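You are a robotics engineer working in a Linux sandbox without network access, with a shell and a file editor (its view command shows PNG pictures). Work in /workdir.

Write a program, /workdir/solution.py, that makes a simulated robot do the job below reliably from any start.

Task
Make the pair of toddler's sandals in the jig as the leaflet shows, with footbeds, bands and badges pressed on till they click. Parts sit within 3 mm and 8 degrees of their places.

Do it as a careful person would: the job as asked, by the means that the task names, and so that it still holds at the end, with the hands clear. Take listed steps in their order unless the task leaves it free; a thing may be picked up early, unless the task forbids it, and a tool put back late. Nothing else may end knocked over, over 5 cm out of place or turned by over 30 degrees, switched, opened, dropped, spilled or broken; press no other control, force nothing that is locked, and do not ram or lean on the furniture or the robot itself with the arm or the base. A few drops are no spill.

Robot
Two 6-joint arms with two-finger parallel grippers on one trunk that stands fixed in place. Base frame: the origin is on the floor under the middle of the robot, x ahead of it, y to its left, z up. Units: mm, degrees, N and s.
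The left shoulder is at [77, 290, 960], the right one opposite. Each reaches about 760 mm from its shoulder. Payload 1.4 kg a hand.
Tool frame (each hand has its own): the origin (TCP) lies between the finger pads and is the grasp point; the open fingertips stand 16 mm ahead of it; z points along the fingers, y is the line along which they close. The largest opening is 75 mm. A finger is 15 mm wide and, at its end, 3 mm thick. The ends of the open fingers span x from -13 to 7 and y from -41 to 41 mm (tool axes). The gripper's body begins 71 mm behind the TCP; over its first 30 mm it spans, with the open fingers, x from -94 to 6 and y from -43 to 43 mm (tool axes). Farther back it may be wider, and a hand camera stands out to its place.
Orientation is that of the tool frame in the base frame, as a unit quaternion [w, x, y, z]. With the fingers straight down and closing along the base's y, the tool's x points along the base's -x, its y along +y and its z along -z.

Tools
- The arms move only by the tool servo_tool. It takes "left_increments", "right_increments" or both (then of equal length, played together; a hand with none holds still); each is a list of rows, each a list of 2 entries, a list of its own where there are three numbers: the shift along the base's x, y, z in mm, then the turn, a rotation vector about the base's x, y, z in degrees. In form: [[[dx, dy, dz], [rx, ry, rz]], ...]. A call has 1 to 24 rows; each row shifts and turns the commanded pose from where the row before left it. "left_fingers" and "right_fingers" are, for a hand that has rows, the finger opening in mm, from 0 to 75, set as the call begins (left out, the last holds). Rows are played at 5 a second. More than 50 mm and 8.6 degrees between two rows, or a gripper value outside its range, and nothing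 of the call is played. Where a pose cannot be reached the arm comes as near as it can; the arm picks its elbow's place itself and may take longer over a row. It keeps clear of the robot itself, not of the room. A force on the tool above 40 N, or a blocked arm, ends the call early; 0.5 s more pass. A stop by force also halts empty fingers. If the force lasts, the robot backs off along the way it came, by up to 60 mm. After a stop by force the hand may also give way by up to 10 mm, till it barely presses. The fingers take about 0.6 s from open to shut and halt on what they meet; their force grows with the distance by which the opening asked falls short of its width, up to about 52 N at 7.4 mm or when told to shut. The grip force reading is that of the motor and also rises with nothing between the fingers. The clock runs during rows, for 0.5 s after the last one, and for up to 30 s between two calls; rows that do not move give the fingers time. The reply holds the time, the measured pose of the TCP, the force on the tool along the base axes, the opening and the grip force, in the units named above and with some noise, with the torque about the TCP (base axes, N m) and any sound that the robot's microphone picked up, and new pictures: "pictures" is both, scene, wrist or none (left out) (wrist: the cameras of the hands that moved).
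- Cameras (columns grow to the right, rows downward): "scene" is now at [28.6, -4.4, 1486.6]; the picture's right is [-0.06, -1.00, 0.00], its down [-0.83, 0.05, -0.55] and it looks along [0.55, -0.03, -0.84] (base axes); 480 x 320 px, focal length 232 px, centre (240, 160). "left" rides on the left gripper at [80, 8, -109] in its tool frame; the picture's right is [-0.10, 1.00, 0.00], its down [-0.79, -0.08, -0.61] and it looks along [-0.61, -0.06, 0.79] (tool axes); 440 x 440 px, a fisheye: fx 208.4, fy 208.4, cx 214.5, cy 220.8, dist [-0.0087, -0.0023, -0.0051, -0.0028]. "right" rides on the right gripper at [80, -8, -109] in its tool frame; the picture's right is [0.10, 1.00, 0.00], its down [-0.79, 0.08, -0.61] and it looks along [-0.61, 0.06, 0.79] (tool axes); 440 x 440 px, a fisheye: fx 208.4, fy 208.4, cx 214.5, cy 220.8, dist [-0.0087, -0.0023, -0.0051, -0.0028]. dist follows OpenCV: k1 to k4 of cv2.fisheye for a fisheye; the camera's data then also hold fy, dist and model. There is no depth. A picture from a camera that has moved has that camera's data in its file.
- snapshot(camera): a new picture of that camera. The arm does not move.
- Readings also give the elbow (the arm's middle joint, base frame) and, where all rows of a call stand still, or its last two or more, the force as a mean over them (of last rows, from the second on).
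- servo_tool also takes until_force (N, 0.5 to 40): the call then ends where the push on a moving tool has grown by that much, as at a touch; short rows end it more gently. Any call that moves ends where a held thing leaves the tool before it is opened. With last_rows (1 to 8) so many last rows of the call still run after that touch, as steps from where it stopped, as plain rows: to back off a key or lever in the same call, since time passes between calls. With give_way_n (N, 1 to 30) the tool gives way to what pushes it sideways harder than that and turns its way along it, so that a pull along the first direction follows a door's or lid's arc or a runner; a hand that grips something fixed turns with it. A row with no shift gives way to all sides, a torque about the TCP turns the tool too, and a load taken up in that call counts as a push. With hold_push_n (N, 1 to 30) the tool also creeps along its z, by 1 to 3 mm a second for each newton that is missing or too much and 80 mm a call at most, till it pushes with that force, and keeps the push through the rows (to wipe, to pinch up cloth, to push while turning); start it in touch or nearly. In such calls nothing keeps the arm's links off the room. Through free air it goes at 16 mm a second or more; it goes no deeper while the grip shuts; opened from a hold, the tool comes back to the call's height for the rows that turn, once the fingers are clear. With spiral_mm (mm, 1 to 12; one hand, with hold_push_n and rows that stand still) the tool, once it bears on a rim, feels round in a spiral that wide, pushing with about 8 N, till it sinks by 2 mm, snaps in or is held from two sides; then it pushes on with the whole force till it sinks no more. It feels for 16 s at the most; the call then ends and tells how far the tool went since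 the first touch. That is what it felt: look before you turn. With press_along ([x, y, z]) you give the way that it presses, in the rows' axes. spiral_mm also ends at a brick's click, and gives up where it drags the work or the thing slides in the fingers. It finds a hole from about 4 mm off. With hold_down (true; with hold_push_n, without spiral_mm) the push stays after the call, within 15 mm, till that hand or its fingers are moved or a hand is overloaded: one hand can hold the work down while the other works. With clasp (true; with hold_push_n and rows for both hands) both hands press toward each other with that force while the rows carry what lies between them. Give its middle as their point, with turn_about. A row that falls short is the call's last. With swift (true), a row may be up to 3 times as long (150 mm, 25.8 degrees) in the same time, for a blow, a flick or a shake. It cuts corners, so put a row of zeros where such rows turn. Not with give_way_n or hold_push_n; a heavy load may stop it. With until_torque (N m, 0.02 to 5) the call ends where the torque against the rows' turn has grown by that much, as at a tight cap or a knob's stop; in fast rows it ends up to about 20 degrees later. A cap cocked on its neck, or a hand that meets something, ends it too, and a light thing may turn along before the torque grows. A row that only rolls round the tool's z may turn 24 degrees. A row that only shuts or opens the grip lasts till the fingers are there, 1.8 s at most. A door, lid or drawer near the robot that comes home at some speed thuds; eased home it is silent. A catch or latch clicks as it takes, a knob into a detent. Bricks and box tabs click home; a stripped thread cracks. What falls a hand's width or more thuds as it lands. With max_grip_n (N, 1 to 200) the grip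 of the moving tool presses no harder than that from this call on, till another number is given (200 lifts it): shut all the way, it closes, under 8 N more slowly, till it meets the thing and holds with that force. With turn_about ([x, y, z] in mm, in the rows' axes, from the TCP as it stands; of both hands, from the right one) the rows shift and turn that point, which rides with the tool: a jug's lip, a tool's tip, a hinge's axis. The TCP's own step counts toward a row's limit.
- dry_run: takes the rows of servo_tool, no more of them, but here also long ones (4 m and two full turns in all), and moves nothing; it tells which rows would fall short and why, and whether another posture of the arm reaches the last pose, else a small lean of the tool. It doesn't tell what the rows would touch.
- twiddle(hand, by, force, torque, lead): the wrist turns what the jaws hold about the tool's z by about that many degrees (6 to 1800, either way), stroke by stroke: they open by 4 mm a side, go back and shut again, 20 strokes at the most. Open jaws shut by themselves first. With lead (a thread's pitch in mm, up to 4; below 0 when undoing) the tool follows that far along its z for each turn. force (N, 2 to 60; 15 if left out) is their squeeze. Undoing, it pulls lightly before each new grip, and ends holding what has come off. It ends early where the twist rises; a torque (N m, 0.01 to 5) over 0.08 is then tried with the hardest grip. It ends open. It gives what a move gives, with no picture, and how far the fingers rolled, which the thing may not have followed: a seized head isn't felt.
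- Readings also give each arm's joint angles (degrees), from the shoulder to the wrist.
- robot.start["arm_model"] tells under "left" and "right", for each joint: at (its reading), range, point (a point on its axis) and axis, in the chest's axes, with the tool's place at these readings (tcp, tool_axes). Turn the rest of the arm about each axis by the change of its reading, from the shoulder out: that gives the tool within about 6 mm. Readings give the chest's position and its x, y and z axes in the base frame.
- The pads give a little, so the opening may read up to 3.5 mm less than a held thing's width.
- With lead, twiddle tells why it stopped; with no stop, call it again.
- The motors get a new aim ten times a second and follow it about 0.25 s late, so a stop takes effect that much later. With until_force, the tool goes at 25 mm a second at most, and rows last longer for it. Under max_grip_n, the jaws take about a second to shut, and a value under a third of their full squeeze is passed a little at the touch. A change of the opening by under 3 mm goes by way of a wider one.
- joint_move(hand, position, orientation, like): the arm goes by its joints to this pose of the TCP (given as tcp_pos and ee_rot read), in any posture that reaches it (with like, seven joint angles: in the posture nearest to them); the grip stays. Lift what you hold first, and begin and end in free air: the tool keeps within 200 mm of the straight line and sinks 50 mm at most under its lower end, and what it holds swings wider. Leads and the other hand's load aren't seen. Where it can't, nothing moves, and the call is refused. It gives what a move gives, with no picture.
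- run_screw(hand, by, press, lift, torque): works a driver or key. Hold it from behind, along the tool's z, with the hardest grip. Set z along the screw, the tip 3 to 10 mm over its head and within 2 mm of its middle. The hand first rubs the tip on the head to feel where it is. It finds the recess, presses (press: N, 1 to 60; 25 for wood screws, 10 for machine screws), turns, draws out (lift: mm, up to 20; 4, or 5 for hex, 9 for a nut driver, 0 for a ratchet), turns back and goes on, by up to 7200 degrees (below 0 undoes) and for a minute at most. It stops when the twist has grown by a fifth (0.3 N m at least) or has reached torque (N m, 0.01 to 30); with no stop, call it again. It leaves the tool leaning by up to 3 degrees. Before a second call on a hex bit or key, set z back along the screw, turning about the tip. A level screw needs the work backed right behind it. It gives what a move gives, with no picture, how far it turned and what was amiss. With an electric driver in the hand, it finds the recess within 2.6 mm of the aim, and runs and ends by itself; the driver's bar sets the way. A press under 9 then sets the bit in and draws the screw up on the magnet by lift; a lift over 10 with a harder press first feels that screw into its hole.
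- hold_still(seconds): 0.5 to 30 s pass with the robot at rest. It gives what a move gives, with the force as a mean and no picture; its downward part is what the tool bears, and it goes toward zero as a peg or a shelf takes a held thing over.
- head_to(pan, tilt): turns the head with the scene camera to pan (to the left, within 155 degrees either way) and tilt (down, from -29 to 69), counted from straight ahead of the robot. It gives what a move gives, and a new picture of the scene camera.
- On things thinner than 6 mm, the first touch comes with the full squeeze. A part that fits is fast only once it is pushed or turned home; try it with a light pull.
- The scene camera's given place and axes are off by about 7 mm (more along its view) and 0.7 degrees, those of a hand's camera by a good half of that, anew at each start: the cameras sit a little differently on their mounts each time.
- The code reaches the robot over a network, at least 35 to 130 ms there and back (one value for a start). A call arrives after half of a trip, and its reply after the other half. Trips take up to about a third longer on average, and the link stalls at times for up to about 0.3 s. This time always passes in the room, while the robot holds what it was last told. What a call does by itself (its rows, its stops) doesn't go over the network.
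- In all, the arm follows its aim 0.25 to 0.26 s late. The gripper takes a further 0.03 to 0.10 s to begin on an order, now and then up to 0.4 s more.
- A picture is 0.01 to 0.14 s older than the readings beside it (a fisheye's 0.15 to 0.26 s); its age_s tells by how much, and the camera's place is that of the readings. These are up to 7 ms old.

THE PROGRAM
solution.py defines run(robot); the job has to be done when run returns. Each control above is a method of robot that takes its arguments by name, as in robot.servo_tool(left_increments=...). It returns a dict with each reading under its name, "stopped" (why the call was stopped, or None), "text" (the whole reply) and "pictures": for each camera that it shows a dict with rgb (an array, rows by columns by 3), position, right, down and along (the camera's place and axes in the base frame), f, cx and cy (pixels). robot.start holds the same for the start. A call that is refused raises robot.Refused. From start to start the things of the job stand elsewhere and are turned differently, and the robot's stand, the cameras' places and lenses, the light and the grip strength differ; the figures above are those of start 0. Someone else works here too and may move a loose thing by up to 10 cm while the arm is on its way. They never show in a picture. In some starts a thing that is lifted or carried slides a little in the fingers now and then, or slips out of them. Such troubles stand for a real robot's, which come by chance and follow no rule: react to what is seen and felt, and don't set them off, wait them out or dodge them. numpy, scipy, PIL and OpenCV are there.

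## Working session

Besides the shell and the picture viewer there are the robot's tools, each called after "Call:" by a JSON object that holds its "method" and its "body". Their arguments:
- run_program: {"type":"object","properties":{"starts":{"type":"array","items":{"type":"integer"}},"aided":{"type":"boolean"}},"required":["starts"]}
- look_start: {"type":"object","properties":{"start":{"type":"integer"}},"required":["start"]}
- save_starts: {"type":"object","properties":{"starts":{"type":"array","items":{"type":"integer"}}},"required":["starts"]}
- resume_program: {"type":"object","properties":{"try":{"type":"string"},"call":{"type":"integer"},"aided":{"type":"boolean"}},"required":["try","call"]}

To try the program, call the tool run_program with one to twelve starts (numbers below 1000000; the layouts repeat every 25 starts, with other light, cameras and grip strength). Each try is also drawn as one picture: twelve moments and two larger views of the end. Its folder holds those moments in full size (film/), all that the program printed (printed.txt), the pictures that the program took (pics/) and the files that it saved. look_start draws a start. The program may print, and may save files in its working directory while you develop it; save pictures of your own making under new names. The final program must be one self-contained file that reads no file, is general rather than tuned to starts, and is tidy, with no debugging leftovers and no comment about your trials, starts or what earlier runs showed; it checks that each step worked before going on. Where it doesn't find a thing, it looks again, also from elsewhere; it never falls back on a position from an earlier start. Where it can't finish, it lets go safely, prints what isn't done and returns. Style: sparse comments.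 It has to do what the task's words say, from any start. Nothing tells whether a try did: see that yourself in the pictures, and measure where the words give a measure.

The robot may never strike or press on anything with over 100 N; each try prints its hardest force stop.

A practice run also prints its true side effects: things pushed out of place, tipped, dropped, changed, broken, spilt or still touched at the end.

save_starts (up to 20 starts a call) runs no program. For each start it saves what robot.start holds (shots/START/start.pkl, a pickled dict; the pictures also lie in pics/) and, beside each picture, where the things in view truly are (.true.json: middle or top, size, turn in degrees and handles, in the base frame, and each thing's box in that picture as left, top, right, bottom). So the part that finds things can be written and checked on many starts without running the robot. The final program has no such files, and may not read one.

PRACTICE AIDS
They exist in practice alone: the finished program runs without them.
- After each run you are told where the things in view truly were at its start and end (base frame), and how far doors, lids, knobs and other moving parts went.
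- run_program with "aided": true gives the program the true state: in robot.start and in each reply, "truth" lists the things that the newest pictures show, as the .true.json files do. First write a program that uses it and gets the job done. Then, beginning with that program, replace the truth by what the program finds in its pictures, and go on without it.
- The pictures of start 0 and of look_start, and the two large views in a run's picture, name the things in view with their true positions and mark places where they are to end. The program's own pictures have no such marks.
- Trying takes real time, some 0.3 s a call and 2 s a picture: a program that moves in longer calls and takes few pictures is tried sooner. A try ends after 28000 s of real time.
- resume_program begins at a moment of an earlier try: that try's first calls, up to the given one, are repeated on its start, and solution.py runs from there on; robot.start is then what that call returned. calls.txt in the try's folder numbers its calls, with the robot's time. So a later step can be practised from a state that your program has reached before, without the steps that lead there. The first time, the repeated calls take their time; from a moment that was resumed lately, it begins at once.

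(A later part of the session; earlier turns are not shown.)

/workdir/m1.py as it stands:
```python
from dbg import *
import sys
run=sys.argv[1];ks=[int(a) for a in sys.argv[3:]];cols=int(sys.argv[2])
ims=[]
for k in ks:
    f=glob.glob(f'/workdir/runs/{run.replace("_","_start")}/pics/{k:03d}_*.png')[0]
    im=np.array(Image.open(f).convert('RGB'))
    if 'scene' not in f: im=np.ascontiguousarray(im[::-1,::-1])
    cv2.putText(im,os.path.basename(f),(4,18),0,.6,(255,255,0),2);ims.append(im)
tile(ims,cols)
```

Call:
{"method": "run_program", "body": {"starts": [433,434,435,437,438,439,440,442,444,445,457,468], "aided": true}}

```text
start 433: the program ran to its end; ended at 1021 s after 517 calls; force stops 0; side effects: none; picture: runs/072_start433/film.png
truly, at the start (base frame, mm): left sandal sole middle [532.0, 149.0, 752.0], turned -93.0 degrees; heel cushion middle [679.0, 67.0, 748.0], turned 138.0 degrees; squeaker middle [431.0, 276.0, 748.0], turned 59.0 degrees; light module middle [352.0, 311.0, 748.0], turned -22.0 degrees; right sandal sole middle [512.0, -229.0, 752.0], turned -89.0 degrees; heel cushion middle [387.0, -217.0, 748.0], turned 144.0 degrees; squeaker middle [341.0, -447.0, 748.0], turned -29.0 degrees; light module middle [508.0, -419.0, 748.0], turned 44.0 degrees; left sandal footbed middle [616.0, 279.0, 747.0], turned -115.0 degrees; orange low sandal band middle [392.0, 132.0, 763.0], turned -172.0 degrees; teal high sandal band middle [653.0, 409.0, 769.0], turned 66.0 degrees; yellow star badge middle [365.0, -81.0, 759.0], turned -90.0 degrees; right sandal footbed middle [569.0, -334.0, 747.0], turned 85.0 degrees; teal low sandal band middle [664.0, -512.0, 763.0], turned -178.0 degrees; orange high sandal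 band middle [409.0, -375.0, 769.0], turned -132.0 degrees; purple flower badge middle [365.0, -20.0, 759.0], turned -90.0 degrees
truly, at the end (base frame, mm): left sandal sole middle [541.0, 12.0, 764.0], turned -90.0 degrees; right sandal sole middle [542.0, -112.0, 764.0], turned -90.0 degrees; left sandal footbed middle [541.0, 12.0, 777.0], turned -90.0 degrees; orange low sandal band middle [575.0, 13.0, 796.0], turned -90.0 degrees; teal high sandal band middle [531.0, 12.0, 802.0], turned -91.0 degrees; right sandal footbed middle [542.0, -112.0, 777.0], turned -90.0 degrees; teal low sandal band middle [576.0, -112.0, 796.0], turned -90.0 degrees; orange high sandal band middle [532.0, -112.0, 802.0], turned -90.0 degrees; purple flower badge middle [532.0, -112.0, 832.0], turned -89.0 degrees; sealer handle middle [380.0, -600.0, 751.0], turned -90.0 degrees; timer module middle [377.0, -700.0, 757.0], turned -90.0 degrees; clamp strip middle [540.0, -577.0, 753.0], turned 0.0 degrees; clamp strip middle [540.0, -625.0, 753.0], turned 0.0 degrees; glass cloth cover middle [540.0, -695.0, 749.0], turned 0.0 degrees
there is no free spot for the left high band
there is no free spot for the left high band
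there is no free spot for the left high band
there is no free spot for the left high band
there is no free spot for the left high band
there is no free spot for the left high band
there is no free spot for the left high band
there is no free spot for the left high band
there is no free spot for the left high band
there is no free spot for the left high band
CALL 411 807.5 left stopped in row 7 (left hand): the held thing left the tool; the commanded pose is now the measured one [] F [ 0.5  0.2 -0.2] pos [421.8, 218.7, 814.4] w 0.0 heard None {} [[2.3, 0.8, -28.7], [0.0, -0.0, 0.3]] [('advance', 2028), ('put_aside', 1865), ('set_down', 1849), ('go', 1186), ('travel', 946), ('play', 882)]
the left arm did not get to its goal: stopped in row 7 (left hand): the held thing left the tool; the commanded pose is now the measured one
the left high band slipped out
Both sandals are made.

start 434: the program ran to its end; ended at 838 s after 472 calls; force stops 0; side effects: none; picture: runs/072_start434/film.png
truly, at the start (base frame, mm): left sandal sole middle [415.0, 137.0, 752.0], turned -94.0 degrees; heel cushion middle [246.0, 144.0, 748.0], turned 59.0 degrees; squeaker middle [297.0, -3.0, 748.0], turned 83.0 degrees; light module middle [285.0, 200.0, 748.0], turned 70.0 degrees; right sandal sole middle [415.0, -311.0, 752.0], turned 96.0 degrees; heel cushion middle [518.0, -520.0, 748.0], turned 138.0 degrees; squeaker middle [299.0, -248.0, 748.0], turned -153.0 degrees; light module middle [264.0, -197.0, 748.0], turned 156.0 degrees; left sandal footbed middle [620.0, 258.0, 747.0], turned -178.0 degrees; orange low sandal band middle [338.0, 324.0, 763.0], turned 104.0 degrees; teal high sandal band middle [419.0, 326.0, 769.0], turned 57.0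 degrees; yellow star badge middle [265.0, -131.0, 759.0], turned -90.0 degrees; right sandal footbed middle [548.0, -438.0, 747.0], turned -93.0 degrees; teal low sandal band middle [241.0, -308.0, 763.0], turned 91.0 degrees; orange high sandal band middle [275.0, -432.0, 769.0], turned 138.0 degrees; purple flower badge middle [265.0, -70.0, 759.0], turned -90.0 degrees
truly, at the end (base frame, mm): left sandal sole middle [441.0, -38.0, 764.0], turned -90.0 degrees; right sandal sole middle [442.0, -162.0, 764.0], turned -90.0 degrees; left sandal footbed middle [441.0, -38.0, 777.0], turned -89.0 degrees; orange low sandal band middle [476.0, -37.0, 796.0], turned 90.0 degrees; teal high sandal band middle [432.0, -38.0, 802.0], turned 91.0 degrees; yellow star badge middle [432.0, -39.0, 832.0], turned -90.0 degrees; right sandal footbed middle [442.0, -162.0, 777.0], turned -90.0 degrees; teal low sandal band middle [477.0, -162.0, 796.0], turned -90.0 degrees; orange high sandal band middle [433.0, -162.0, 802.0], turned 90.0 degrees; purple flower badge middle [433.0, -162.0, 832.0], turned -88.0 degrees; sealer handle middle [280.0, -650.0, 751.0], turned -90.0 degrees; timer module middle [277.0, -750.0, 757.0], turned -90.0 degrees; clamp strip middle [440.0, -627.0, 753.0], turned 0.0 degrees; clamp strip middle [440.0, -675.0, 753.0], turned 0.0 degrees; glass cloth cover middle [440.0, -745.0, 749.0], turned 0.0 degrees
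Both sandals are made.

start 435: the program ran to its end; ended at 820 s after 450 calls; force stops 0; side effects: none; picture: runs/072_start435/film.png
truly, at the start (base frame, mm): left sandal sole middle [444.0, 189.0, 752.0], turned 128.0 degrees; heel cushion middle [668.0, 391.0, 748.0], turned -151.0 degrees; squeaker middle [238.0, 163.0, 748.0], turned 78.0 degrees; light module middle [479.0, 413.0, 748.0], turned 55.0 degrees; right sandal sole middle [449.0, -226.0, 752.0], turned -105.0 degrees; heel cushion middle [294.0, -436.0, 748.0], turned -88.0 degrees; squeaker middle [255.0, -358.0, 748.0], turned 22.0 degrees; light module middle [310.0, -125.0, 748.0], turned 138.0 degrees; left sandal footbed middle [323.0, 404.0, 747.0], turned -83.0 degrees; orange low sandal band middle [311.0, 234.0, 763.0], turned -104.0 degrees; teal high sandal band middle [537.0, 358.0, 769.0], turned -113.0 degrees; yellow star badge middle [265.0, -31.0, 759.0], turned -90.0 degrees; right sandal footbed middle [672.0, -364.0, 747.0], turned -11.0 degrees; teal low sandal band middle [291.0, -260.0, 763.0], turned 135.0 degrees; orange high sandal band middle [372.0, -385.0, 769.0], turned -131.0 degrees; purple flower badge middle [265.0, 30.0, 759.0], turned -90.0 degrees
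truly, at the end (base frame, mm): left sandal sole middle [442.0, 62.0, 764.0], turned -90.0 degrees; right sandal sole middle [442.0, -61.0, 764.0], turned -90.0 degrees; left sandal footbed middle [442.0, 62.0, 777.0], turned -89.0 degrees; orange low sandal band middle [476.0, 62.0, 796.0], turned -89.0 degrees; teal high sandal band middle [432.0, 61.0, 802.0], turned -89.0 degrees; yellow star badge middle [432.0, 60.0, 832.0], turned -90.0 degrees; right sandal footbed middle [442.0, -61.0, 777.0], turned -90.0 degrees; teal low sandal band middle [476.0, -62.0, 796.0], turned 90.0 degrees; orange high sandal band middle [432.0, -61.0, 802.0], turned -91.0 degrees; purple flower badge middle [432.0, -61.0, 832.0], turned -88.0 degrees; sealer handle middle [280.0, -550.0, 751.0], turned -90.0 degrees; timer module middle [277.0, -650.0, 757.0], turned -90.0 degrees; clamp strip middle [440.0, -527.0, 753.0], turned 0.0 degrees; clamp strip middle [440.0, -575.0, 753.0], turned 0.0 degrees; glass cloth cover middle [440.0, -645.0, 749.0], turned 0.0 degrees
CALL 97 212.4 right stopped in row 3 (right hand): the held thing left the tool; the commanded pose is now the measured one [] F [-1.6 -0.8 -0.4] pos [422.5, -223.0, 783.0] w 0.0 heard None {} [[0.0, 0.0, 22.0], [0.0, 0.0, 0.0]] [('<lambda>', 2063), ('advance', 2033), ('fetch', 2021), ('pick', 1813), ('shift', 894), ('play', 882)]
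the right sole slipped out
Both sandals are made.

start 437: the program ran to its end; ended at 784 s after 436 calls; force stops 0; side effects: none; picture: runs/072_start437/film.png
truly, at the start (base frame, mm): left sandal sole middle [515.0, 138.0, 752.0], turned -92.0 degrees; heel cushion middle [646.0, 335.0, 748.0], turned 46.0 degrees; squeaker middle [317.0, 369.0, 748.0], turned 131.0 degrees; light module middle [654.0, 282.0, 748.0], turned -42.0 degrees; right sandal sole middle [468.0, -253.0, 752.0], turned 86.0 degrees; heel cushion middle [588.0, -478.0, 748.0], turned 38.0 degrees; squeaker middle [562.0, -433.0, 748.0], turned -156.0 degrees; light module middle [606.0, -283.0, 748.0], turned 29.0 degrees; left sandal footbed middle [464.0, 284.0, 747.0], turned -95.0 degrees; orange low sandal band middle [300.0, 248.0, 763.0], turned -128.0 degrees; teal high sandal band middle [536.0, 384.0, 769.0], turned 108.0 degrees; yellow star badge middle [315.0, -81.0, 759.0], turned -90.0 degrees; right sandal footbed middle [511.0, -353.0, 747.0], turned -90.0 degrees; teal low sandal band middle [314.0, -200.0, 763.0], turned 48.0 degrees; orange high sandal band middle [307.0, -357.0, 769.0], turned -35.0 degrees; purple flower badge middle [315.0, -20.0, 759.0], turned -90.0 degrees
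truly, at the end (base frame, mm): left sandal sole middle [492.0, 12.0, 764.0], turned -90.0 degrees; right sandal sole middle [492.0, -111.0, 764.0], turned -90.0 degrees; left sandal footbed middle [492.0, 12.0, 777.0], turned -90.0 degrees; orange low sandal band middle [527.0, 12.0, 796.0], turned -90.0 degrees; teal high sandal band middle [483.0, 12.0, 802.0], turned 90.0 degrees; yellow star badge middle [483.0, 11.0, 832.0], turned -89.0 degrees; right sandal footbed middle [492.0, -111.0, 777.0], turned -90.0 degrees; teal low sandal band middle [526.0, -111.0, 796.0], turned 90.0 degrees; orange high sandal band middle [482.0, -111.0, 802.0], turned -90.0 degrees; purple flower badge middle [482.0, -111.0, 832.0], turned -88.0 degrees; sealer handle middle [330.0, -600.0, 751.0], turned -90.0 degrees; timer module middle [327.0, -700.0, 757.0], turned -90.0 degrees; clamp strip middle [490.0, -577.0, 753.0], turned 0.0 degrees; clamp strip middle [490.0, -625.0, 753.0], turned 0.0 degrees; glass cloth cover middle [490.0, -695.0, 749.0], turned 0.0 degrees
Both sandals are made.

start 438: the program ran to its end; ended at 825 s after 449 calls; force stops 0; side effects: none; picture: runs/072_start438/film.png
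truly, at the start (base frame, mm): left sandal sole middle [571.0, 123.0, 752.0], turned 84.0 degrees; heel cushion middle [407.0, 327.0, 748.0], turned 106.0 degrees; squeaker middle [425.0, 405.0, 748.0], turned -37.0 degrees; light module middle [302.0, 322.0, 748.0], turned -80.0 degrees; right sandal sole middle [560.0, -213.0, 752.0], turned -85.0 degrees; heel cushion middle [418.0, -411.0, 748.0], turned -23.0 degrees; squeaker middle [478.0, -407.0, 748.0], turned 33.0 degrees; light module middle [366.0, -414.0, 748.0], turned 32.0 degrees; left sandal footbed middle [574.0, 266.0, 747.0], turned -73.0 degrees; orange low sandal band middle [523.0, 375.0, 763.0], turned 164.0 degrees; teal high sandal band middle [275.0, 390.0, 769.0], turned -96.0 degrees; yellow star badge middle [315.0, -81.0, 759.0], turned -90.0 degrees; right sandal footbed middle [539.0, -325.0, 747.0], turned -84.0 degrees; teal low sandal band middle [301.0, -223.0, 763.0], turned -4.0 degrees; orange high sandal band middle [381.0, -334.0, 769.0], turned 66.0 degrees; purple flower badge middle [315.0, -20.0, 759.0], turned -90.0 degrees
truly, at the end (base frame, mm): left sandal sole middle [492.0, 11.0, 764.0], turned -90.0 degrees; right sandal sole middle [491.0, -112.0, 764.0], turned -90.0 degrees; left sandal footbed middle [492.0, 11.0, 777.0], turned -90.0 degrees; orange low sandal band middle [526.0, 11.0, 796.0], turned 90.0 degrees; teal high sandal band middle [482.0, 11.0, 802.0], turned 89.0 degrees; yellow star badge middle [482.0, 10.0, 832.0], turned -90.0 degrees; right sandal footbed middle [491.0, -112.0, 777.0], turned -90.0 degrees; teal low sandal band middle [525.0, -112.0, 796.0], turned -90.0 degrees; orange high sandal band middle [481.0, -112.0, 802.0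], turned 90.0 degrees; purple flower badge middle [481.0, -112.0, 832.0], turned -88.0 degrees; sealer handle middle [330.0, -600.0, 751.0], turned -90.0 degrees; timer module middle [327.0, -700.0, 757.0], turned -90.0 degrees; clamp strip middle [490.0, -577.0, 753.0], turned 0.0 degrees; clamp strip middle [490.0, -625.0, 753.0], turned 0.0 degrees; glass cloth cover middle [490.0, -695.0, 749.0], turned 0.0 degrees
Both sandals are made.

start 439: the program ran to its end; ended at 843 s after 444 calls; force stops 0; side effects: none; picture: runs/072_start439/film.png
truly, at the start (base frame, mm): left sandal sole middle [505.0, 72.0, 752.0], turned 109.0 degrees; heel cushion middle [454.0, 385.0, 748.0], turned 173.0 degrees; squeaker middle [600.0, 164.0, 748.0], turned 16.0 degrees; light module middle [264.0, 7.0, 748.0], turned -155.0 degrees; right sandal sole middle [493.0, -298.0, 752.0], turned 95.0 degrees; heel cushion middle [344.0, -415.0, 748.0], turned 113.0 degrees; squeaker middle [236.0, -294.0, 748.0], turned 115.0 degrees; light module middle [357.0, -300.0, 748.0], turned -87.0 degrees; left sandal footbed middle [432.0, 235.0, 747.0], turned -73.0 degrees; orange low sandal band middle [297.0, 163.0, 763.0], turned -71.0 degrees; teal high sandal band middle [273.0, 268.0, 769.0], turned -108.0 degrees; yellow star badge middle [265.0, -131.0, 759.0], turned -90.0 degrees; right sandal footbed middle [522.0, -412.0, 747.0], turned -89.0 degrees; teal low sandal band middle [258.0, -446.0, 763.0], turned 47.0 degrees; orange high sandal band middle [487.0, -524.0, 769.0], turned 74.0 degrees; purple flower badge middle [265.0, -70.0, 759.0], turned -90.0 degrees
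truly, at the end (base frame, mm): left sandal sole middle [441.0, -39.0, 764.0], turned -90.0 degrees; right sandal sole middle [442.0, -161.0, 764.0], turned -90.0 degrees; left sandal footbed middle [441.0, -39.0, 777.0], turned -89.0 degrees; orange low sandal band middle [476.0, -38.0, 796.0], turned -90.0 degrees; teal high sandal band middle [432.0, -39.0, 802.0], turned 90.0 degrees; yellow star badge middle [432.0, -40.0, 832.0], turned -90.0 degrees; right sandal footbed middle [442.0, -161.0, 777.0], turned -90.0 degrees; teal low sandal band middle [476.0, -161.0, 796.0], turned 90.0 degrees; orange high sandal band middle [432.0, -161.0, 802.0], turned 90.0 degrees; purple flower badge middle [432.0, -161.0, 832.0], turned -90.0 degrees; sealer handle middle [280.0, -650.0, 751.0], turned -90.0 degrees; timer module middle [277.0, -750.0, 757.0], turned -90.0 degrees; clamp strip middle [440.0, -627.0, 753.0], turned 0.0 degrees; clamp strip middle [440.0, -675.0, 753.0], turned 0.0 degrees; glass cloth cover middle [440.0, -745.0, 749.0], turned 0.0 degrees
Both sandals are made.

start 440: the program ran to its end; ended at 1053 s after 625 calls; force stops 0; side effects: none; picture: runs/072_start440/film.png
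truly, at the start (base frame, mm): left sandal sole middle [362.0, 263.0, 752.0], turned -175.0 degrees; heel cushion middle [516.0, 386.0, 748.0], turned 33.0 degrees; light module middle [536.0, 183.0, 748.0], turned -16.0 degrees; right sandal sole middle [444.0, -251.0, 752.0], turned -86.0 degrees; heel cushion middle [408.0, -473.0, 748.0], turned -129.0 degrees; squeaker middle [323.0, -178.0, 748.0], turned -162.0 degrees; light module middle [588.0, -244.0, 748.0], turned -117.0 degrees; left sandal footbed middle [523.0, 265.0, 747.0], turned -91.0 degrees; orange low sandal band middle [458.0, 100.0, 763.0], turned -37.0 degrees; teal high sandal band middle [273.0, 137.0, 769.0], turned -70.0 degrees; yellow star badge middle [315.0, -81.0, 759.0], turned -90.0 degrees; right sandal footbed middle [511.0, -353.0, 747.0], turned -90.0 degrees; teal low sandal band middle [302.0, -351.0, 763.0], turned 76.0 degrees; orange high sandal band middle [584.0, -455.0, 769.0], turned 18.0 degrees; purple flower badge middle [315.0, -20.0, 759.0], turned -90.0 degrees; clamp strip middle [490.0, -577.0, 753.0], turned 0.0 degrees
truly, at the end (base frame, mm): left sandal sole middle [492.0, 11.0, 764.0], turned -90.0 degrees; right sandal sole middle [492.0, -113.0, 764.0], turned -89.0 degrees; left sandal footbed middle [492.0, 11.0, 777.0], turned -90.0 degrees; orange low sandal band middle [526.0, 12.0, 796.0], turned -90.0 degrees; teal high sandal band middle [482.0, 11.0, 802.0], turned 90.0 degrees; right sandal footbed middle [492.0, -113.0, 777.0], turned -89.0 degrees; teal low sandal band middle [527.0, -112.0, 796.0], turned 91.0 degrees; orange high sandal band middle [483.0, -113.0, 802.0], turned 91.0 degrees; purple flower badge middle [483.0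, -113.0, 832.0], turned -91.0 degrees; sealer handle middle [330.0, -600.0, 751.0], turned -90.0 degrees; timer module middle [327.0, -700.0, 757.0], turned -90.0 degrees; clamp strip middle [490.0, -577.0, 753.0], turned 0.0 degrees; clamp strip middle [490.0, -625.0, 753.0], turned 0.0 degrees; glass cloth cover middle [490.0, -695.0, 749.0], turned 0.0 degrees
the right light module does not go in
Both sandals are made.

start 442: the program ran to its end; ended at 789 s after 441 calls; force stops 0; side effects: none; picture: runs/072_start442/film.png
truly, at the start (base frame, mm): left sandal sole middle [459.0, 198.0, 752.0], turned 94.0 degrees; heel cushion middle [311.0, 355.0, 748.0], turned -1.0 degrees; squeaker middle [308.0, 450.0, 748.0], turned 80.0 degrees; light module middle [583.0, 452.0, 748.0], turned 88.0 degrees; right sandal sole middle [465.0, -201.0, 752.0], turned 83.0 degrees; heel cushion middle [469.0, -444.0, 748.0], turned 145.0 degrees; squeaker middle [307.0, -364.0, 748.0], turned 129.0 degrees; light module middle [602.0, -328.0, 748.0], turned 70.0 degrees; left sandal footbed middle [512.0, 324.0, 747.0], turned -105.0 degrees; orange low sandal band middle [288.0, 130.0, 763.0], turned -118.0 degrees; teal high sandal band middle [247.0, 263.0, 769.0], turned -84.0 degrees; yellow star badge middle [265.0, -31.0, 759.0], turned -90.0 degrees; right sandal footbed middle [450.0, -311.0, 747.0], turned -92.0 degrees; teal low sandal band middle [366.0, -457.0, 763.0], turned -96.0 degrees; orange high sandal band middle [657.0, -417.0, 769.0], turned 55.0 degrees; purple flower badge middle [265.0, 30.0, 759.0], turned -90.0 degrees
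truly, at the end (base frame, mm): left sandal sole middle [442.0, 61.0, 764.0], turned -90.0 degrees; right sandal sole middle [442.0, -62.0, 764.0], turned -90.0 degrees; left sandal footbed middle [442.0, 61.0, 777.0], turned -90.0 degrees; orange low sandal band middle [476.0, 61.0, 796.0], turned -90.0 degrees; teal high sandal band middle [432.0, 61.0, 802.0], turned -90.0 degrees; yellow star badge middle [432.0, 60.0, 832.0], turned -91.0 degrees; right sandal footbed middle [442.0, -62.0, 777.0], turned -90.0 degrees; teal low sandal band middle [476.0, -62.0, 796.0], turned -90.0 degrees; orange high sandal band middle [432.0, -62.0, 802.0], turned 90.0 degrees; purple flower badge middle [432.0, -62.0, 832.0], turned -90.0 degrees; sealer handle middle [280.0, -550.0, 751.0], turned -90.0 degrees; timer module middle [277.0, -650.0, 757.0], turned -90.0 degrees; clamp strip middle [440.0, -527.0, 753.0], turned 0.0 degrees; clamp strip middle [440.0, -575.0, 753.0], turned 0.0 degrees; glass cloth cover middle [440.0, -645.0, 749.0], turned 0.0 degrees
the left footbed has been moved
Both sandals are made.

start 444: the program ran to its end; ended at 721 s after 394 calls; force stops 0; side effects: none; picture: runs/072_start444/film.png
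truly, at the start (base frame, mm): left sandal sole middle [501.0, 125.0, 752.0], turned -90.0 degrees; heel cushion middle [491.0, 412.0, 748.0], turned 148.0 degrees; squeaker middle [322.0, 210.0, 748.0], turned -87.0 degrees; light module middle [296.0, 41.0, 748.0], turned 31.0 degrees; right sandal sole middle [529.0, -240.0, 752.0], turned -94.0 degrees; heel cushion middle [374.0, -373.0, 748.0], turned 102.0 degrees; squeaker middle [400.0, -417.0, 748.0], turned -70.0 degrees; light module middle [353.0, -316.0, 748.0], turned -25.0 degrees; left sandal footbed middle [547.0, 282.0, 747.0], turned -90.0 degrees; orange low sandal band middle [632.0, 184.0, 763.0], turned -100.0 degrees; teal high sandal band middle [308.0, 122.0, 769.0], turned -83.0 degrees; yellow star badge middle [315.0, -81.0, 759.0], turned -90.0 degrees; right sandal footbed middle [557.0, -360.0, 747.0], turned -89.0 degrees; teal low sandal band middle [340.0, -215.0, 763.0], turned 5.0 degrees; orange high sandal band middle [325.0, -432.0, 769.0], turned 32.0 degrees; purple flower badge middle [315.0, -20.0, 759.0], turned -90.0 degrees
truly, at the end (base frame, mm): left sandal sole middle [492.0, 11.0, 764.0], turned -90.0 degrees; right sandal sole middle [492.0, -111.0, 764.0], turned -90.0 degrees; left sandal footbed middle [492.0, 11.0, 777.0], turned -90.0 degrees; orange low sandal band middle [526.0, 11.0, 796.0], turned -90.0 degrees; teal high sandal band middle [482.0, 11.0, 802.0], turned -90.0 degrees; yellow star badge middle [482.0, 10.0, 832.0], turned -90.0 degrees; right sandal footbed middle [492.0, -111.0, 777.0], turned -90.0 degrees; teal low sandal band middle [526.0, -111.0, 796.0], turned -90.0 degrees; orange high sandal band middle [482.0, -111.0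, 802.0], turned 90.0 degrees; purple flower badge middle [482.0, -111.0, 832.0], turned -87.0 degrees; sealer handle middle [330.0, -600.0, 751.0], turned -90.0 degrees; timer module middle [327.0, -700.0, 757.0], turned -90.0 degrees; clamp strip middle [490.0, -577.0, 753.0], turned 0.0 degrees; clamp strip middle [490.0, -625.0, 753.0], turned 0.0 degrees; glass cloth cover middle [490.0, -695.0, 749.0], turned 0.0 degrees
Both sandals are made.

start 445: the program ran to its end; ended at 833 s after 458 calls; force stops 0; side effects: none; picture: runs/072_start445/film.png
truly, at the start (base frame, mm): left sandal sole middle [582.0, 485.0, 752.0], turned -74.0 degrees; heel cushion middle [513.0, 282.0, 748.0], turned -18.0 degrees; squeaker middle [374.0, 458.0, 748.0], turned 155.0 degrees; light module middle [302.0, 266.0, 748.0], turned -102.0 degrees; right sandal sole middle [555.0, -151.0, 752.0], turned -72.0 degrees; heel cushion middle [330.0, -194.0, 748.0], turned 117.0 degrees; squeaker middle [284.0, -329.0, 748.0], turned -23.0 degrees; light module middle [418.0, -276.0, 748.0], turned 126.0 degrees; left sandal footbed middle [502.0, 361.0, 747.0], turned -90.0 degrees; orange low sandal band middle [294.0, 350.0, 763.0], turned 24.0 degrees; teal high sandal band middle [386.0, 203.0, 769.0], turned -115.0 degrees; yellow star badge middle [315.0, 19.0, 759.0], turned -90.0 degrees; right sandal footbed middle [601.0, -322.0, 747.0], turned 108.0 degrees; teal low sandal band middle [428.0, -382.0, 763.0], turned -100.0 degrees; orange high sandal band middle [281.0, 167.0, 769.0], turned -61.0 degrees; purple flower badge middle [315.0, 80.0, 759.0], turned -90.0 degrees
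truly, at the end (base frame, mm): left sandal sole middle [491.0, 113.0, 764.0], turned -90.0 degrees; right sandal sole middle [492.0, -12.0, 764.0], turned -90.0 degrees; left sandal footbed middle [491.0, 113.0, 777.0], turned -90.0 degrees; orange low sandal band middle [525.0, 113.0, 796.0], turned 90.0 degrees; teal high sandal band middle [481.0, 113.0, 802.0], turned -90.0 degrees; yellow star badge middle [481.0, 111.0, 832.0], turned -90.0 degrees; right sandal footbed middle [492.0, -12.0, 777.0], turned -89.0 degrees; teal low sandal band middle [527.0, -11.0, 796.0], turned -89.0 degrees; orange high sandal band middle [483.0, -12.0, 802.0], turned -89.0 degrees; purple flower badge middle [483.0, -12.0, 832.0], turned -88.0 degrees; sealer handle middle [330.0, -500.0, 751.0], turned -90.0 degrees; timer module middle [327.0, -600.0, 757.0], turned -90.0 degrees; clamp strip middle [490.0, -525.0, 753.0], turned 0.0 degrees; clamp strip middle [490.0, -477.0, 753.0], turned 0.0 degrees; glass cloth cover middle [490.0, -595.0, 749.0], turned 0.0 degrees; spare sealer arm middle [300.0, -861.0, 776.0], turned -90.0 degrees
the right heel cushion has been moved
Both sandals are made.

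start 457: the program ran to its end; ended at 859 s after 476 calls; force stops 0; side effects: none; picture: runs/072_start457/film.png
truly, at the start (base frame, mm): left sandal sole middle [206.0, 135.0, 752.0], turned 8.0 degrees; heel cushion middle [255.0, 284.0, 748.0], turned -93.0 degrees; squeaker middle [416.0, 252.0, 748.0], turned -61.0 degrees; light module middle [344.0, 71.0, 748.0], turned -38.0 degrees; right sandal sole middle [345.0, -291.0, 752.0], turned 97.0 degrees; heel cushion middle [489.0, -499.0, 748.0], turned -88.0 degrees; squeaker middle [584.0, -438.0, 748.0], turned -9.0 degrees; light module middle [533.0, -353.0, 748.0], turned -83.0 degrees; left sandal footbed middle [388.0, 155.0, 747.0], turned 98.0 degrees; orange low sandal band middle [537.0, -57.0, 763.0], turned 83.0 degrees; teal high sandal band middle [240.0, 355.0, 769.0], turned 124.0 degrees; yellow star badge middle [215.0, -131.0, 759.0], turned -90.0 degrees; right sandal footbed middle [342.0, -428.0, 747.0], turned -84.0 degrees; teal low sandal band middle [223.0, -542.0, 763.0], turned 139.0 degrees; orange high sandal band middle [202.0, -267.0, 769.0], turned -59.0 degrees; purple flower badge middle [215.0, -70.0, 759.0], turned -90.0 degrees
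truly, at the end (base frame, mm): left sandal sole middle [391.0, -38.0, 764.0], turned -90.0 degrees; right sandal sole middle [391.0, -162.0, 764.0], turned -90.0 degrees; left sandal footbed middle [391.0, -38.0, 777.0], turned -90.0 degrees; orange low sandal band middle [425.0, -38.0, 796.0], turned 90.0 degrees; teal high sandal band middle [381.0, -38.0, 802.0], turned -90.0 degrees; yellow star badge middle [381.0, -39.0, 832.0], turned -90.0 degrees; right sandal footbed middle [391.0, -162.0, 777.0], turned -90.0 degrees; teal low sandal band middle [426.0, -162.0, 796.0], turned -90.0 degrees; orange high sandal band middle [382.0, -162.0, 802.0], turned -90.0 degrees; purple flower badge middle [382.0, -162.0, 832.0], turned -90.0 degrees; sealer handle middle [230.0, -650.0, 751.0], turned -90.0 degrees; clamp strip middle [390.0, -627.0, 753.0], turned 0.0 degrees; timer module middle [227.0, -750.0, 757.0], turned -90.0 degrees; clamp strip middle [390.0, -675.0, 753.0], turned 0.0 degrees; glass cloth cover middle [390.0, -745.0, 749.0], turned 0.0 degrees
Both sandals are made.

start 468: the program ran to its end; ended at 777 s after 434 calls; force stops 0; side effects: none; picture: runs/072_start468/film.png
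truly, at the start (base frame, mm): left sandal sole middle [467.0, 67.0, 752.0], turned 100.0 degrees; heel cushion middle [658.0, 145.0, 748.0], turned -65.0 degrees; squeaker middle [332.0, 111.0, 748.0], turned 70.0 degrees; light module middle [633.0, 342.0, 748.0], turned -71.0 degrees; right sandal sole middle [481.0, -310.0, 752.0], turned 92.0 degrees; heel cushion middle [466.0, -430.0, 748.0], turned 0.0 degrees; squeaker middle [350.0, -447.0, 748.0], turned 83.0 degrees; light module middle [318.0, -366.0, 748.0], turned 29.0 degrees; left sandal footbed middle [470.0, 249.0, 747.0], turned -75.0 degrees; orange low sandal band middle [347.0, 381.0, 763.0], turned -177.0 degrees; teal high sandal band middle [295.0, 260.0, 769.0], turned 99.0 degrees; yellow star badge middle [265.0, -131.0, 759.0], turned -90.0 degrees; right sandal footbed middle [646.0, -444.0, 747.0], turned 76.0 degrees; teal low sandal band middle [289.0, -230.0, 763.0], turned 58.0 degrees; orange high sandal band middle [237.0, -350.0, 769.0], turned -12.0 degrees; purple flower badge middle [265.0, -70.0, 759.0], turned -90.0 degrees
truly, at the end (base frame, mm): left sandal sole middle [442.0, -39.0, 764.0], turned -90.0 degrees; right sandal sole middle [442.0, -163.0, 764.0], turned -90.0 degrees; left sandal footbed middle [442.0, -39.0, 777.0], turned -90.0 degrees; orange low sandal band middle [476.0, -39.0, 796.0], turned 89.0 degrees; teal high sandal band middle [432.0, -39.0, 802.0], turned 90.0 degrees; yellow star badge middle [432.0, -40.0, 832.0], turned -91.0 degrees; right sandal footbed middle [442.0, -163.0, 777.0], turned -89.0 degrees; teal low sandal band middle [477.0, -162.0, 796.0], turned 91.0 degrees; orange high sandal band middle [433.0, -163.0,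 802.0], turned 91.0 degrees; purple flower badge middle [433.0, -163.0, 832.0], turned -89.0 degrees; sealer handle middle [280.0, -650.0, 751.0], turned -90.0 degrees; timer module middle [277.0, -750.0, 757.0], turned -90.0 degrees; clamp strip middle [440.0, -627.0, 753.0], turned 0.0 degrees; clamp strip middle [440.0, -675.0, 753.0], turned 0.0 degrees; glass cloth cover middle [440.0, -745.0, 749.0], turned 0.0 degrees
Both sandals are made.
```

```bash
cd /workdir && cp sol_final_053.py solution.py; ls runs/072_start433/pics | grep png | tr '\n' ' ' | tail -c 1100; echo; sed -n 1545,1735p sol_final_053.py
```

```text
g 219_right.png 225_right.png 227_right.png 236_right.png 238_right.png 242_right.png 250_right.png 252_right.png 258_right.png 260_right.png 265_right.png 271_right.png 273_right.png 279_right.png 284_left.png 286_left.png 291_left.png 293_left.png 304_left.png 307_right.png 309_right.png 318_right.png 326_right.png 328_right.png 335_right.png 337_right.png 343_right.png 348_left.png 350_left.png 357_left.png 359_left.png 367_left.png 371_right.png 373_right.png 382_right.png 390_right.png 392_right.png 398_right.png 400_right.png 409_right.png 414_left.png 416_left.png 427_left.png 430_left.png 434_left.png 437_left.png 440_left.png 444_left.png 447_left.png 450_left.png 454_left.png 457_left.png 461_left.png 463_left.png 465_left.png 468_left.png 470_left.png 472_left.png 474_left.png 476_left.png 479_left.png 481_left.png 483_left.png 490_left.png 492_left.png 499_left.png 502_right.png 504_right.png 515_right.png 517_right.png 524_right.png 526_right.png 530_right.png 536_right.png 538_right.png 548_right.png 550_right.png 554_right.png 560_right.png 562_right.png 567_right.png 

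# ---------------------------------------------------------------- planning

def awkwardness(point):
    """How far a place is from where either arm works best."""
    return abs(np.hypot(point[0] - 60, abs(point[1]) - 300) - 385)


class Planner(Bench):
    """Chooses arms, grasps and spots."""
    margin = 5.0

    def cost(self, arm, T, width, things, margin=None):
        """How awkward it is to have the hand at T; infinite where it cannot be there."""
        margin = margin or self.margin
        if size(T[:2, 3] - self.arms[arm.side > 0].rest[:2, 3]) < 260 + 2 * margin:
            return np.inf
        if not (all(arm.reaches(P, margin, width) for P in (T, lifted(T, 55))) and self.in_sight(arm, T, T[:3, 3])):
            return np.inf
        room = self.room(T, width, things)
        if room < margin / 4 - 0.5 or put(T, TIP_CORNERS)[:, 2].min() - abs(T[2, 1]) * width / 2 < TABLE + 0.5:
            return np.inf
        q, span = arm.joints(T)
        strain = (q[5] / 110) ** 2 + max(span - 480, 0) / 30 + 12 * T[2, 1] ** 2 * (width > 0)
        sight = put(T, np.linspace(PINCH, MOUNT[arm.side][:3, 3], 16)[1:])
        return 6 / np.clip(room, 0.5, 12) + strain + 1.5 * self.mishaps(arm, T) + 4 * (clearance(sight, things, T) < 0)

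    def cheapest(self, arm, piece, where, G, width, things, margin=None):
        """The least cost of holding the piece at a place with the tool at G, and the twin pose that has it."""
        # A badge is best kept turned as its holder has it.
        kept = piece.shape.floor and piece.standing() and (margin or self.margin) > 2
        return min(((self.cost(arm, where @ twin @ G, width, things, margin) + 10 * bool(k and piece.shape.floor), twin)
                    for k, twin in enumerate(piece.shape.twins()[:1 if kept else None])), key=lambda item: item[0])

    def around(self, piece):
        """What the hand must keep clear of at the piece."""
        in_place = size(piece.pose()[:3, 3] - piece.goal()[:3, 3]) < 25 and not piece.tipped()
        things = self.things(piece.stack() if in_place else [piece])
        return [thing for thing in things if thing[0] is not HOLDER or not (piece.shape.floor and piece.standing())]

    def holds(self, piece, where, things, choices=None):
        """The costs of the arms and grasps that can have the piece at a place."""
        costs = {(arm, grasp): self.cheapest(arm, piece, where, grasp.T, grasp.opening, things)[0] + grasp.cost
                 for arm, grasp in choices or itertools.product(self.arms, piece.grasps)}
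        return {choice: cost for choice, cost in costs.items() if cost < np.inf}

    def places(self, piece):
        """Places on the bench, the handiest first."""
        here = piece.centre()[:2]
        places = [here] + [put(self.jig, (x, y, 0))[:2] for x in range(-200, 161, 20) for y in range(-460, 461, 20)]
        return sorted((p for p in places if awkwardness(p) < 170),
                      key=lambda p: size(p - here) / 4 + size(p - self.jig[:2, 3]) / 4 + awkwardness(p))

    def spots(self, piece):
        """Free poses in which the piece can stand on the bench."""
        things = self.things([piece])
        for least, stride in ((16, 2), (8, 1)):
            for place, yaw in itertools.product(self.places(piece)[::stride], range(0, piece.shape.period or 1, 20)):
                spot = at(*place, TABLE, yaw) @ pose(-piece.shape.middle * (1, 1, 0))
                if self.space(piece.shape, spot, things) > least:
                    yield spot

    def stations(self, arm, piece):
        """Free places, each turned the way that lets the hand lean far both forward and back."""
        things, hands = self.things([piece]), [Grasp(Grip(0, 0, 0, 0, 4), lean).T for lean in (-32, 46)]
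        for least, place, swing in itertools.product((38, 22), self.places(piece)[::2], (0, -45, 45, -90, 90)):
            station = at(*place, TABLE, arm.bearing(place) + swing)
            if (all(self.cost(arm, station @ T, 75, things) < 5 for T in hands)
                    and self.space(piece.shape, station, things) > least):
                yield station

    def righted(self, arm, piece, grasp, station):
        """The cost and the pose of laying a piece down at a station, as upright as that grasp allows."""
        shape, things, choices = piece.shape, self.things([piece]), []
        for lean in range(-46, 59, 4):
            T = station @ Grasp(Grip(0, 0, 0, 0, 1), lean).T
            T = lifted(T, max(TABLE - put(T @ inv(grasp.T), shape.corners)[:, 2].min(), 0))
            tilt = tilt_of(T @ inv(grasp.T))
            fall = min(abs(tilt - rest) for rest in shape.rests + (0,) * (not shape.floor))
            choices.append((tilt / 10 + fall / (8 if shape.small else 4), T))
        return min(((cost + self.cost(arm, T, grasp.opening, things) / 3, T @ inv(grasp.T)) for cost, T in choices),
                   key=lambda choice: choice[0])

    def plan_turn(self, piece):
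        """An arm, a grasp and a spot that right a tipped piece, or else bring it to where that can be done."""
        plans, things = [], self.around(piece)
        for arm in self.arms:
            takes = [(self.cost(arm, piece.pose() @ grasp.T, grasp.opening, things), grasp) for grasp in piece.turning_grasps()]
            takes = [take for take in takes if take[0] < np.inf]
            for station in itertools.islice(self.stations(arm, piece), 1 if takes else 0):
                for cost, grasp in takes:
                    more, spot = self.righted(arm, piece, grasp, station)
                    plans.append((cost / 3 + more + (piece.pose() @ grasp.T)[2, 3] / 5, arm, grasp, spot))
        return min((plan for plan in plans if plan[0] < np.inf), key=lambda plan: plan[0], default=[None])[1:]

    def plan(self, piece):
        """An arm and a grasp for the piece, and a spot where it must be taken anew, if any."""
        if not piece.tipped():
            return self.plan_fit(piece)
        return piece.shape.floor and self.plan_fit(piece) or self.plan_turn(piece)

    def plan_fit(self, piece):
        takes = self.holds(piece, piece.pose(), self.around(piece))
        gives = self.holds(piece, piece.goal(), self.things(piece.stack()),
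                           [(arm, grasp) for arm in self.arms for grasp in piece.grasps if grasp.final])
        # The wrist yields when leaning fingers press down.
        gives = {choice: cost + max(choice[1].lean - 20, 0) / 4 for choice, cost in gives.items()}
        plans = [(takes[choice] + gives[choice], *choice, None) for choice in takes if choice in gives]
        loss = min([plan[0] for plan in plans], default=np.inf) - min(takes.values(), default=0) - min(gives.values(), default=0)
        # A badge cannot stand on the bench.
        if takes and gives and loss > 4.5 and not piece.shape.floor:
            choices = sorted(takes, key=takes.get)[:8] + sorted(gives, key=gives.get)[:5]
            for spot in self.spots(piece):
                costs = self.holds(piece, spot, self.things([piece]), choices)
                first = [(takes[choice] + costs[choice], *choice) for choice in costs if choice in takes]
                second = [gives[choice] + costs[choice] for choice in costs if choice in gives]
                if first and second:
                    cost, arm, grasp = min(first, key=lambda item: item[0])
                    plans.append((cost + min(second) + 3, arm, grasp, spot))
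                if len(plans) > 8:
                    break
        return min(plans, key=lambda plan: plan[0], default=[None])[1:]

    def pointing(self, point, things, way=STILL[:3], yaw=None):
        """The cost, arm and pose that put the shut fingertips on a point and draw them along a way."""
        best = np.inf, None, None
        for arm, lean, spin in itertools.product(self.arms, (8, 22, 35, 45, 52, 58, 63, 67), (0, 90, -90)):
            for swing in (0, -45, 45, -90, 90) if yaw is None else [wrap(yaw - arm.bearing(point))]:
                penalty = lean / (25 if way.any() else 8) + abs(swing) / 60 + abs(spin) / 90
                if penalty < best[0]:
                    T = hand_pose(point, arm.bearing(point) + swing, lean) @ pose((0, 0, -TIP), (0, 0, spin))
                    T = lifted(T, point[2] - put(T, TIP_CORNERS)[:, 2].min())
                    cost = penalty + self.cost(arm, T, 0, things, min(self.margin, 3))
                    for share in (1, 0.5):
                        cost += cost < best[0] and self.cost(arm, pose(way * share) @ T, 0, things, 1.8 * self.margin) / 2
                    best = min(best, (cost, arm, T), key=lambda item: item[0])
        return best

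    def strokes(self, piece):
        """Points to hook the piece at, ways to draw it, where it ends then and the yaw that the hand needs."""
        things, start = self.things([piece]), piece.pose()
        least = min(8, self.space(piece.shape, start, things) - 1)
        beyond = 3 + self.margin * (1.8 if piece.shape.small else 0.8)
        for (x, y, radius), side, turn in itertools.product(() if piece.tipped() else piece.hooks, range(0, 360, 20), (0, -30, 30)):
            ray = put(at(x, y, piece.shape.height - 5, side), lattice((radius * 0.6, radius * 1.4 + 16, 32), (0, 0, 1), (0, 0, 1)))
            point = next((p for p in ray if not radius or piece.shape.distance(EYE, [p]) > beyond), None)
            if point is None or turn and radius < 20:
                continue
            yaw, end = heading(start) + side + turn, start
            step = put(at(0, 0, 0, yaw), (-10, 0, 0))
            for count in range(1, 10 if radius else 13):
                end = dragged(end, point if radius else (x, y, 0), piece.shape.middle, piece.shape.radius / 2, step)
                if self.space(piece.shape, end, things) < least:
                    break
                if count % 3 == 0:
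                    yield put(start, point), step * (count + 0.5 + beyond / 10), end, yaw if radius else None

    def plan_drag(self, piece):
        """An arm, its pose at the piece and a way that draw the piece to where a hand can take it."""
        things, choices = self.things([piece]), []
        for point, way, end, yaw in sorted(self.strokes(piece), key=lambda stroke: awkwardness(stroke[2][:2, 3])):
            cost, arm, T = self.pointing(point, things, way, yaw)
            takes = arm and self.holds(piece, end, things)
            if takes or arm and awkwardness(end[:2, 3]) < awkwardness(piece.pose()[:2, 3]) - 10:
                ease = min(takes.values()) - min(len(takes), 8) if takes else 20
                choices.append((ease + awkwardness(end[:2, 3]) / 30 + cost / 2 + size(way) / 100, arm, T, way, end))
            if len(choices) > 25:
                break
        return min(choices, key=lambda choice: choice[0], default=[None])[1:]

    def plan_room(self, piece, anyway=False):
        """A neighbour that is in the piece's way, an arm and a grasp for it, and a spot to move it to.

        With anyway, it is enough that the neighbour lies close to the piece or to the lane by which a hand comes.
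        """
        centre = piece.centre()[:2]
        lane = np.linspace(centre, centre + ((60, np.copysign(300, centre[1])) - centre) / 4, 4)
        loose = [p for p in self.known() if p is not piece and not p.done and not p.shape.floor]
        for other in sorted(loose, key=lambda p: size(p.centre()[:2] - centre) + p.shape.radius)[:7]:
            here, other.base = other.base, None
            plan = not anyway and self.plan(piece)
            other.base = here
            close = anyway and size(lane - other.centre()[:2]).min() < other.shape.radius + 75
            takes = (plan or close) and self.holds(other, other.pose(), self.around(other))
            keep_free = np.vstack([lane, plan[2][:2, 3]]) if plan and plan[2] is not None else lane
            for spot in self.spots(other) if takes else ():
                if size(keep_free - spot[:2, 3]).min() > 170:
                    costs = self.holds(other, spot, self.things([other]), takes)
                    if costs and min(costs.values()) < 3:
                        return other, *min(costs, key=lambda choice: costs[choice] + takes[choice]), spot
        return None
```

```bash
cd /workdir && python3 m1.py 072_433 5 414 416 427 430 434 437 440 444 447 450 454 457 461 463 479
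```

```text
(no output)
```

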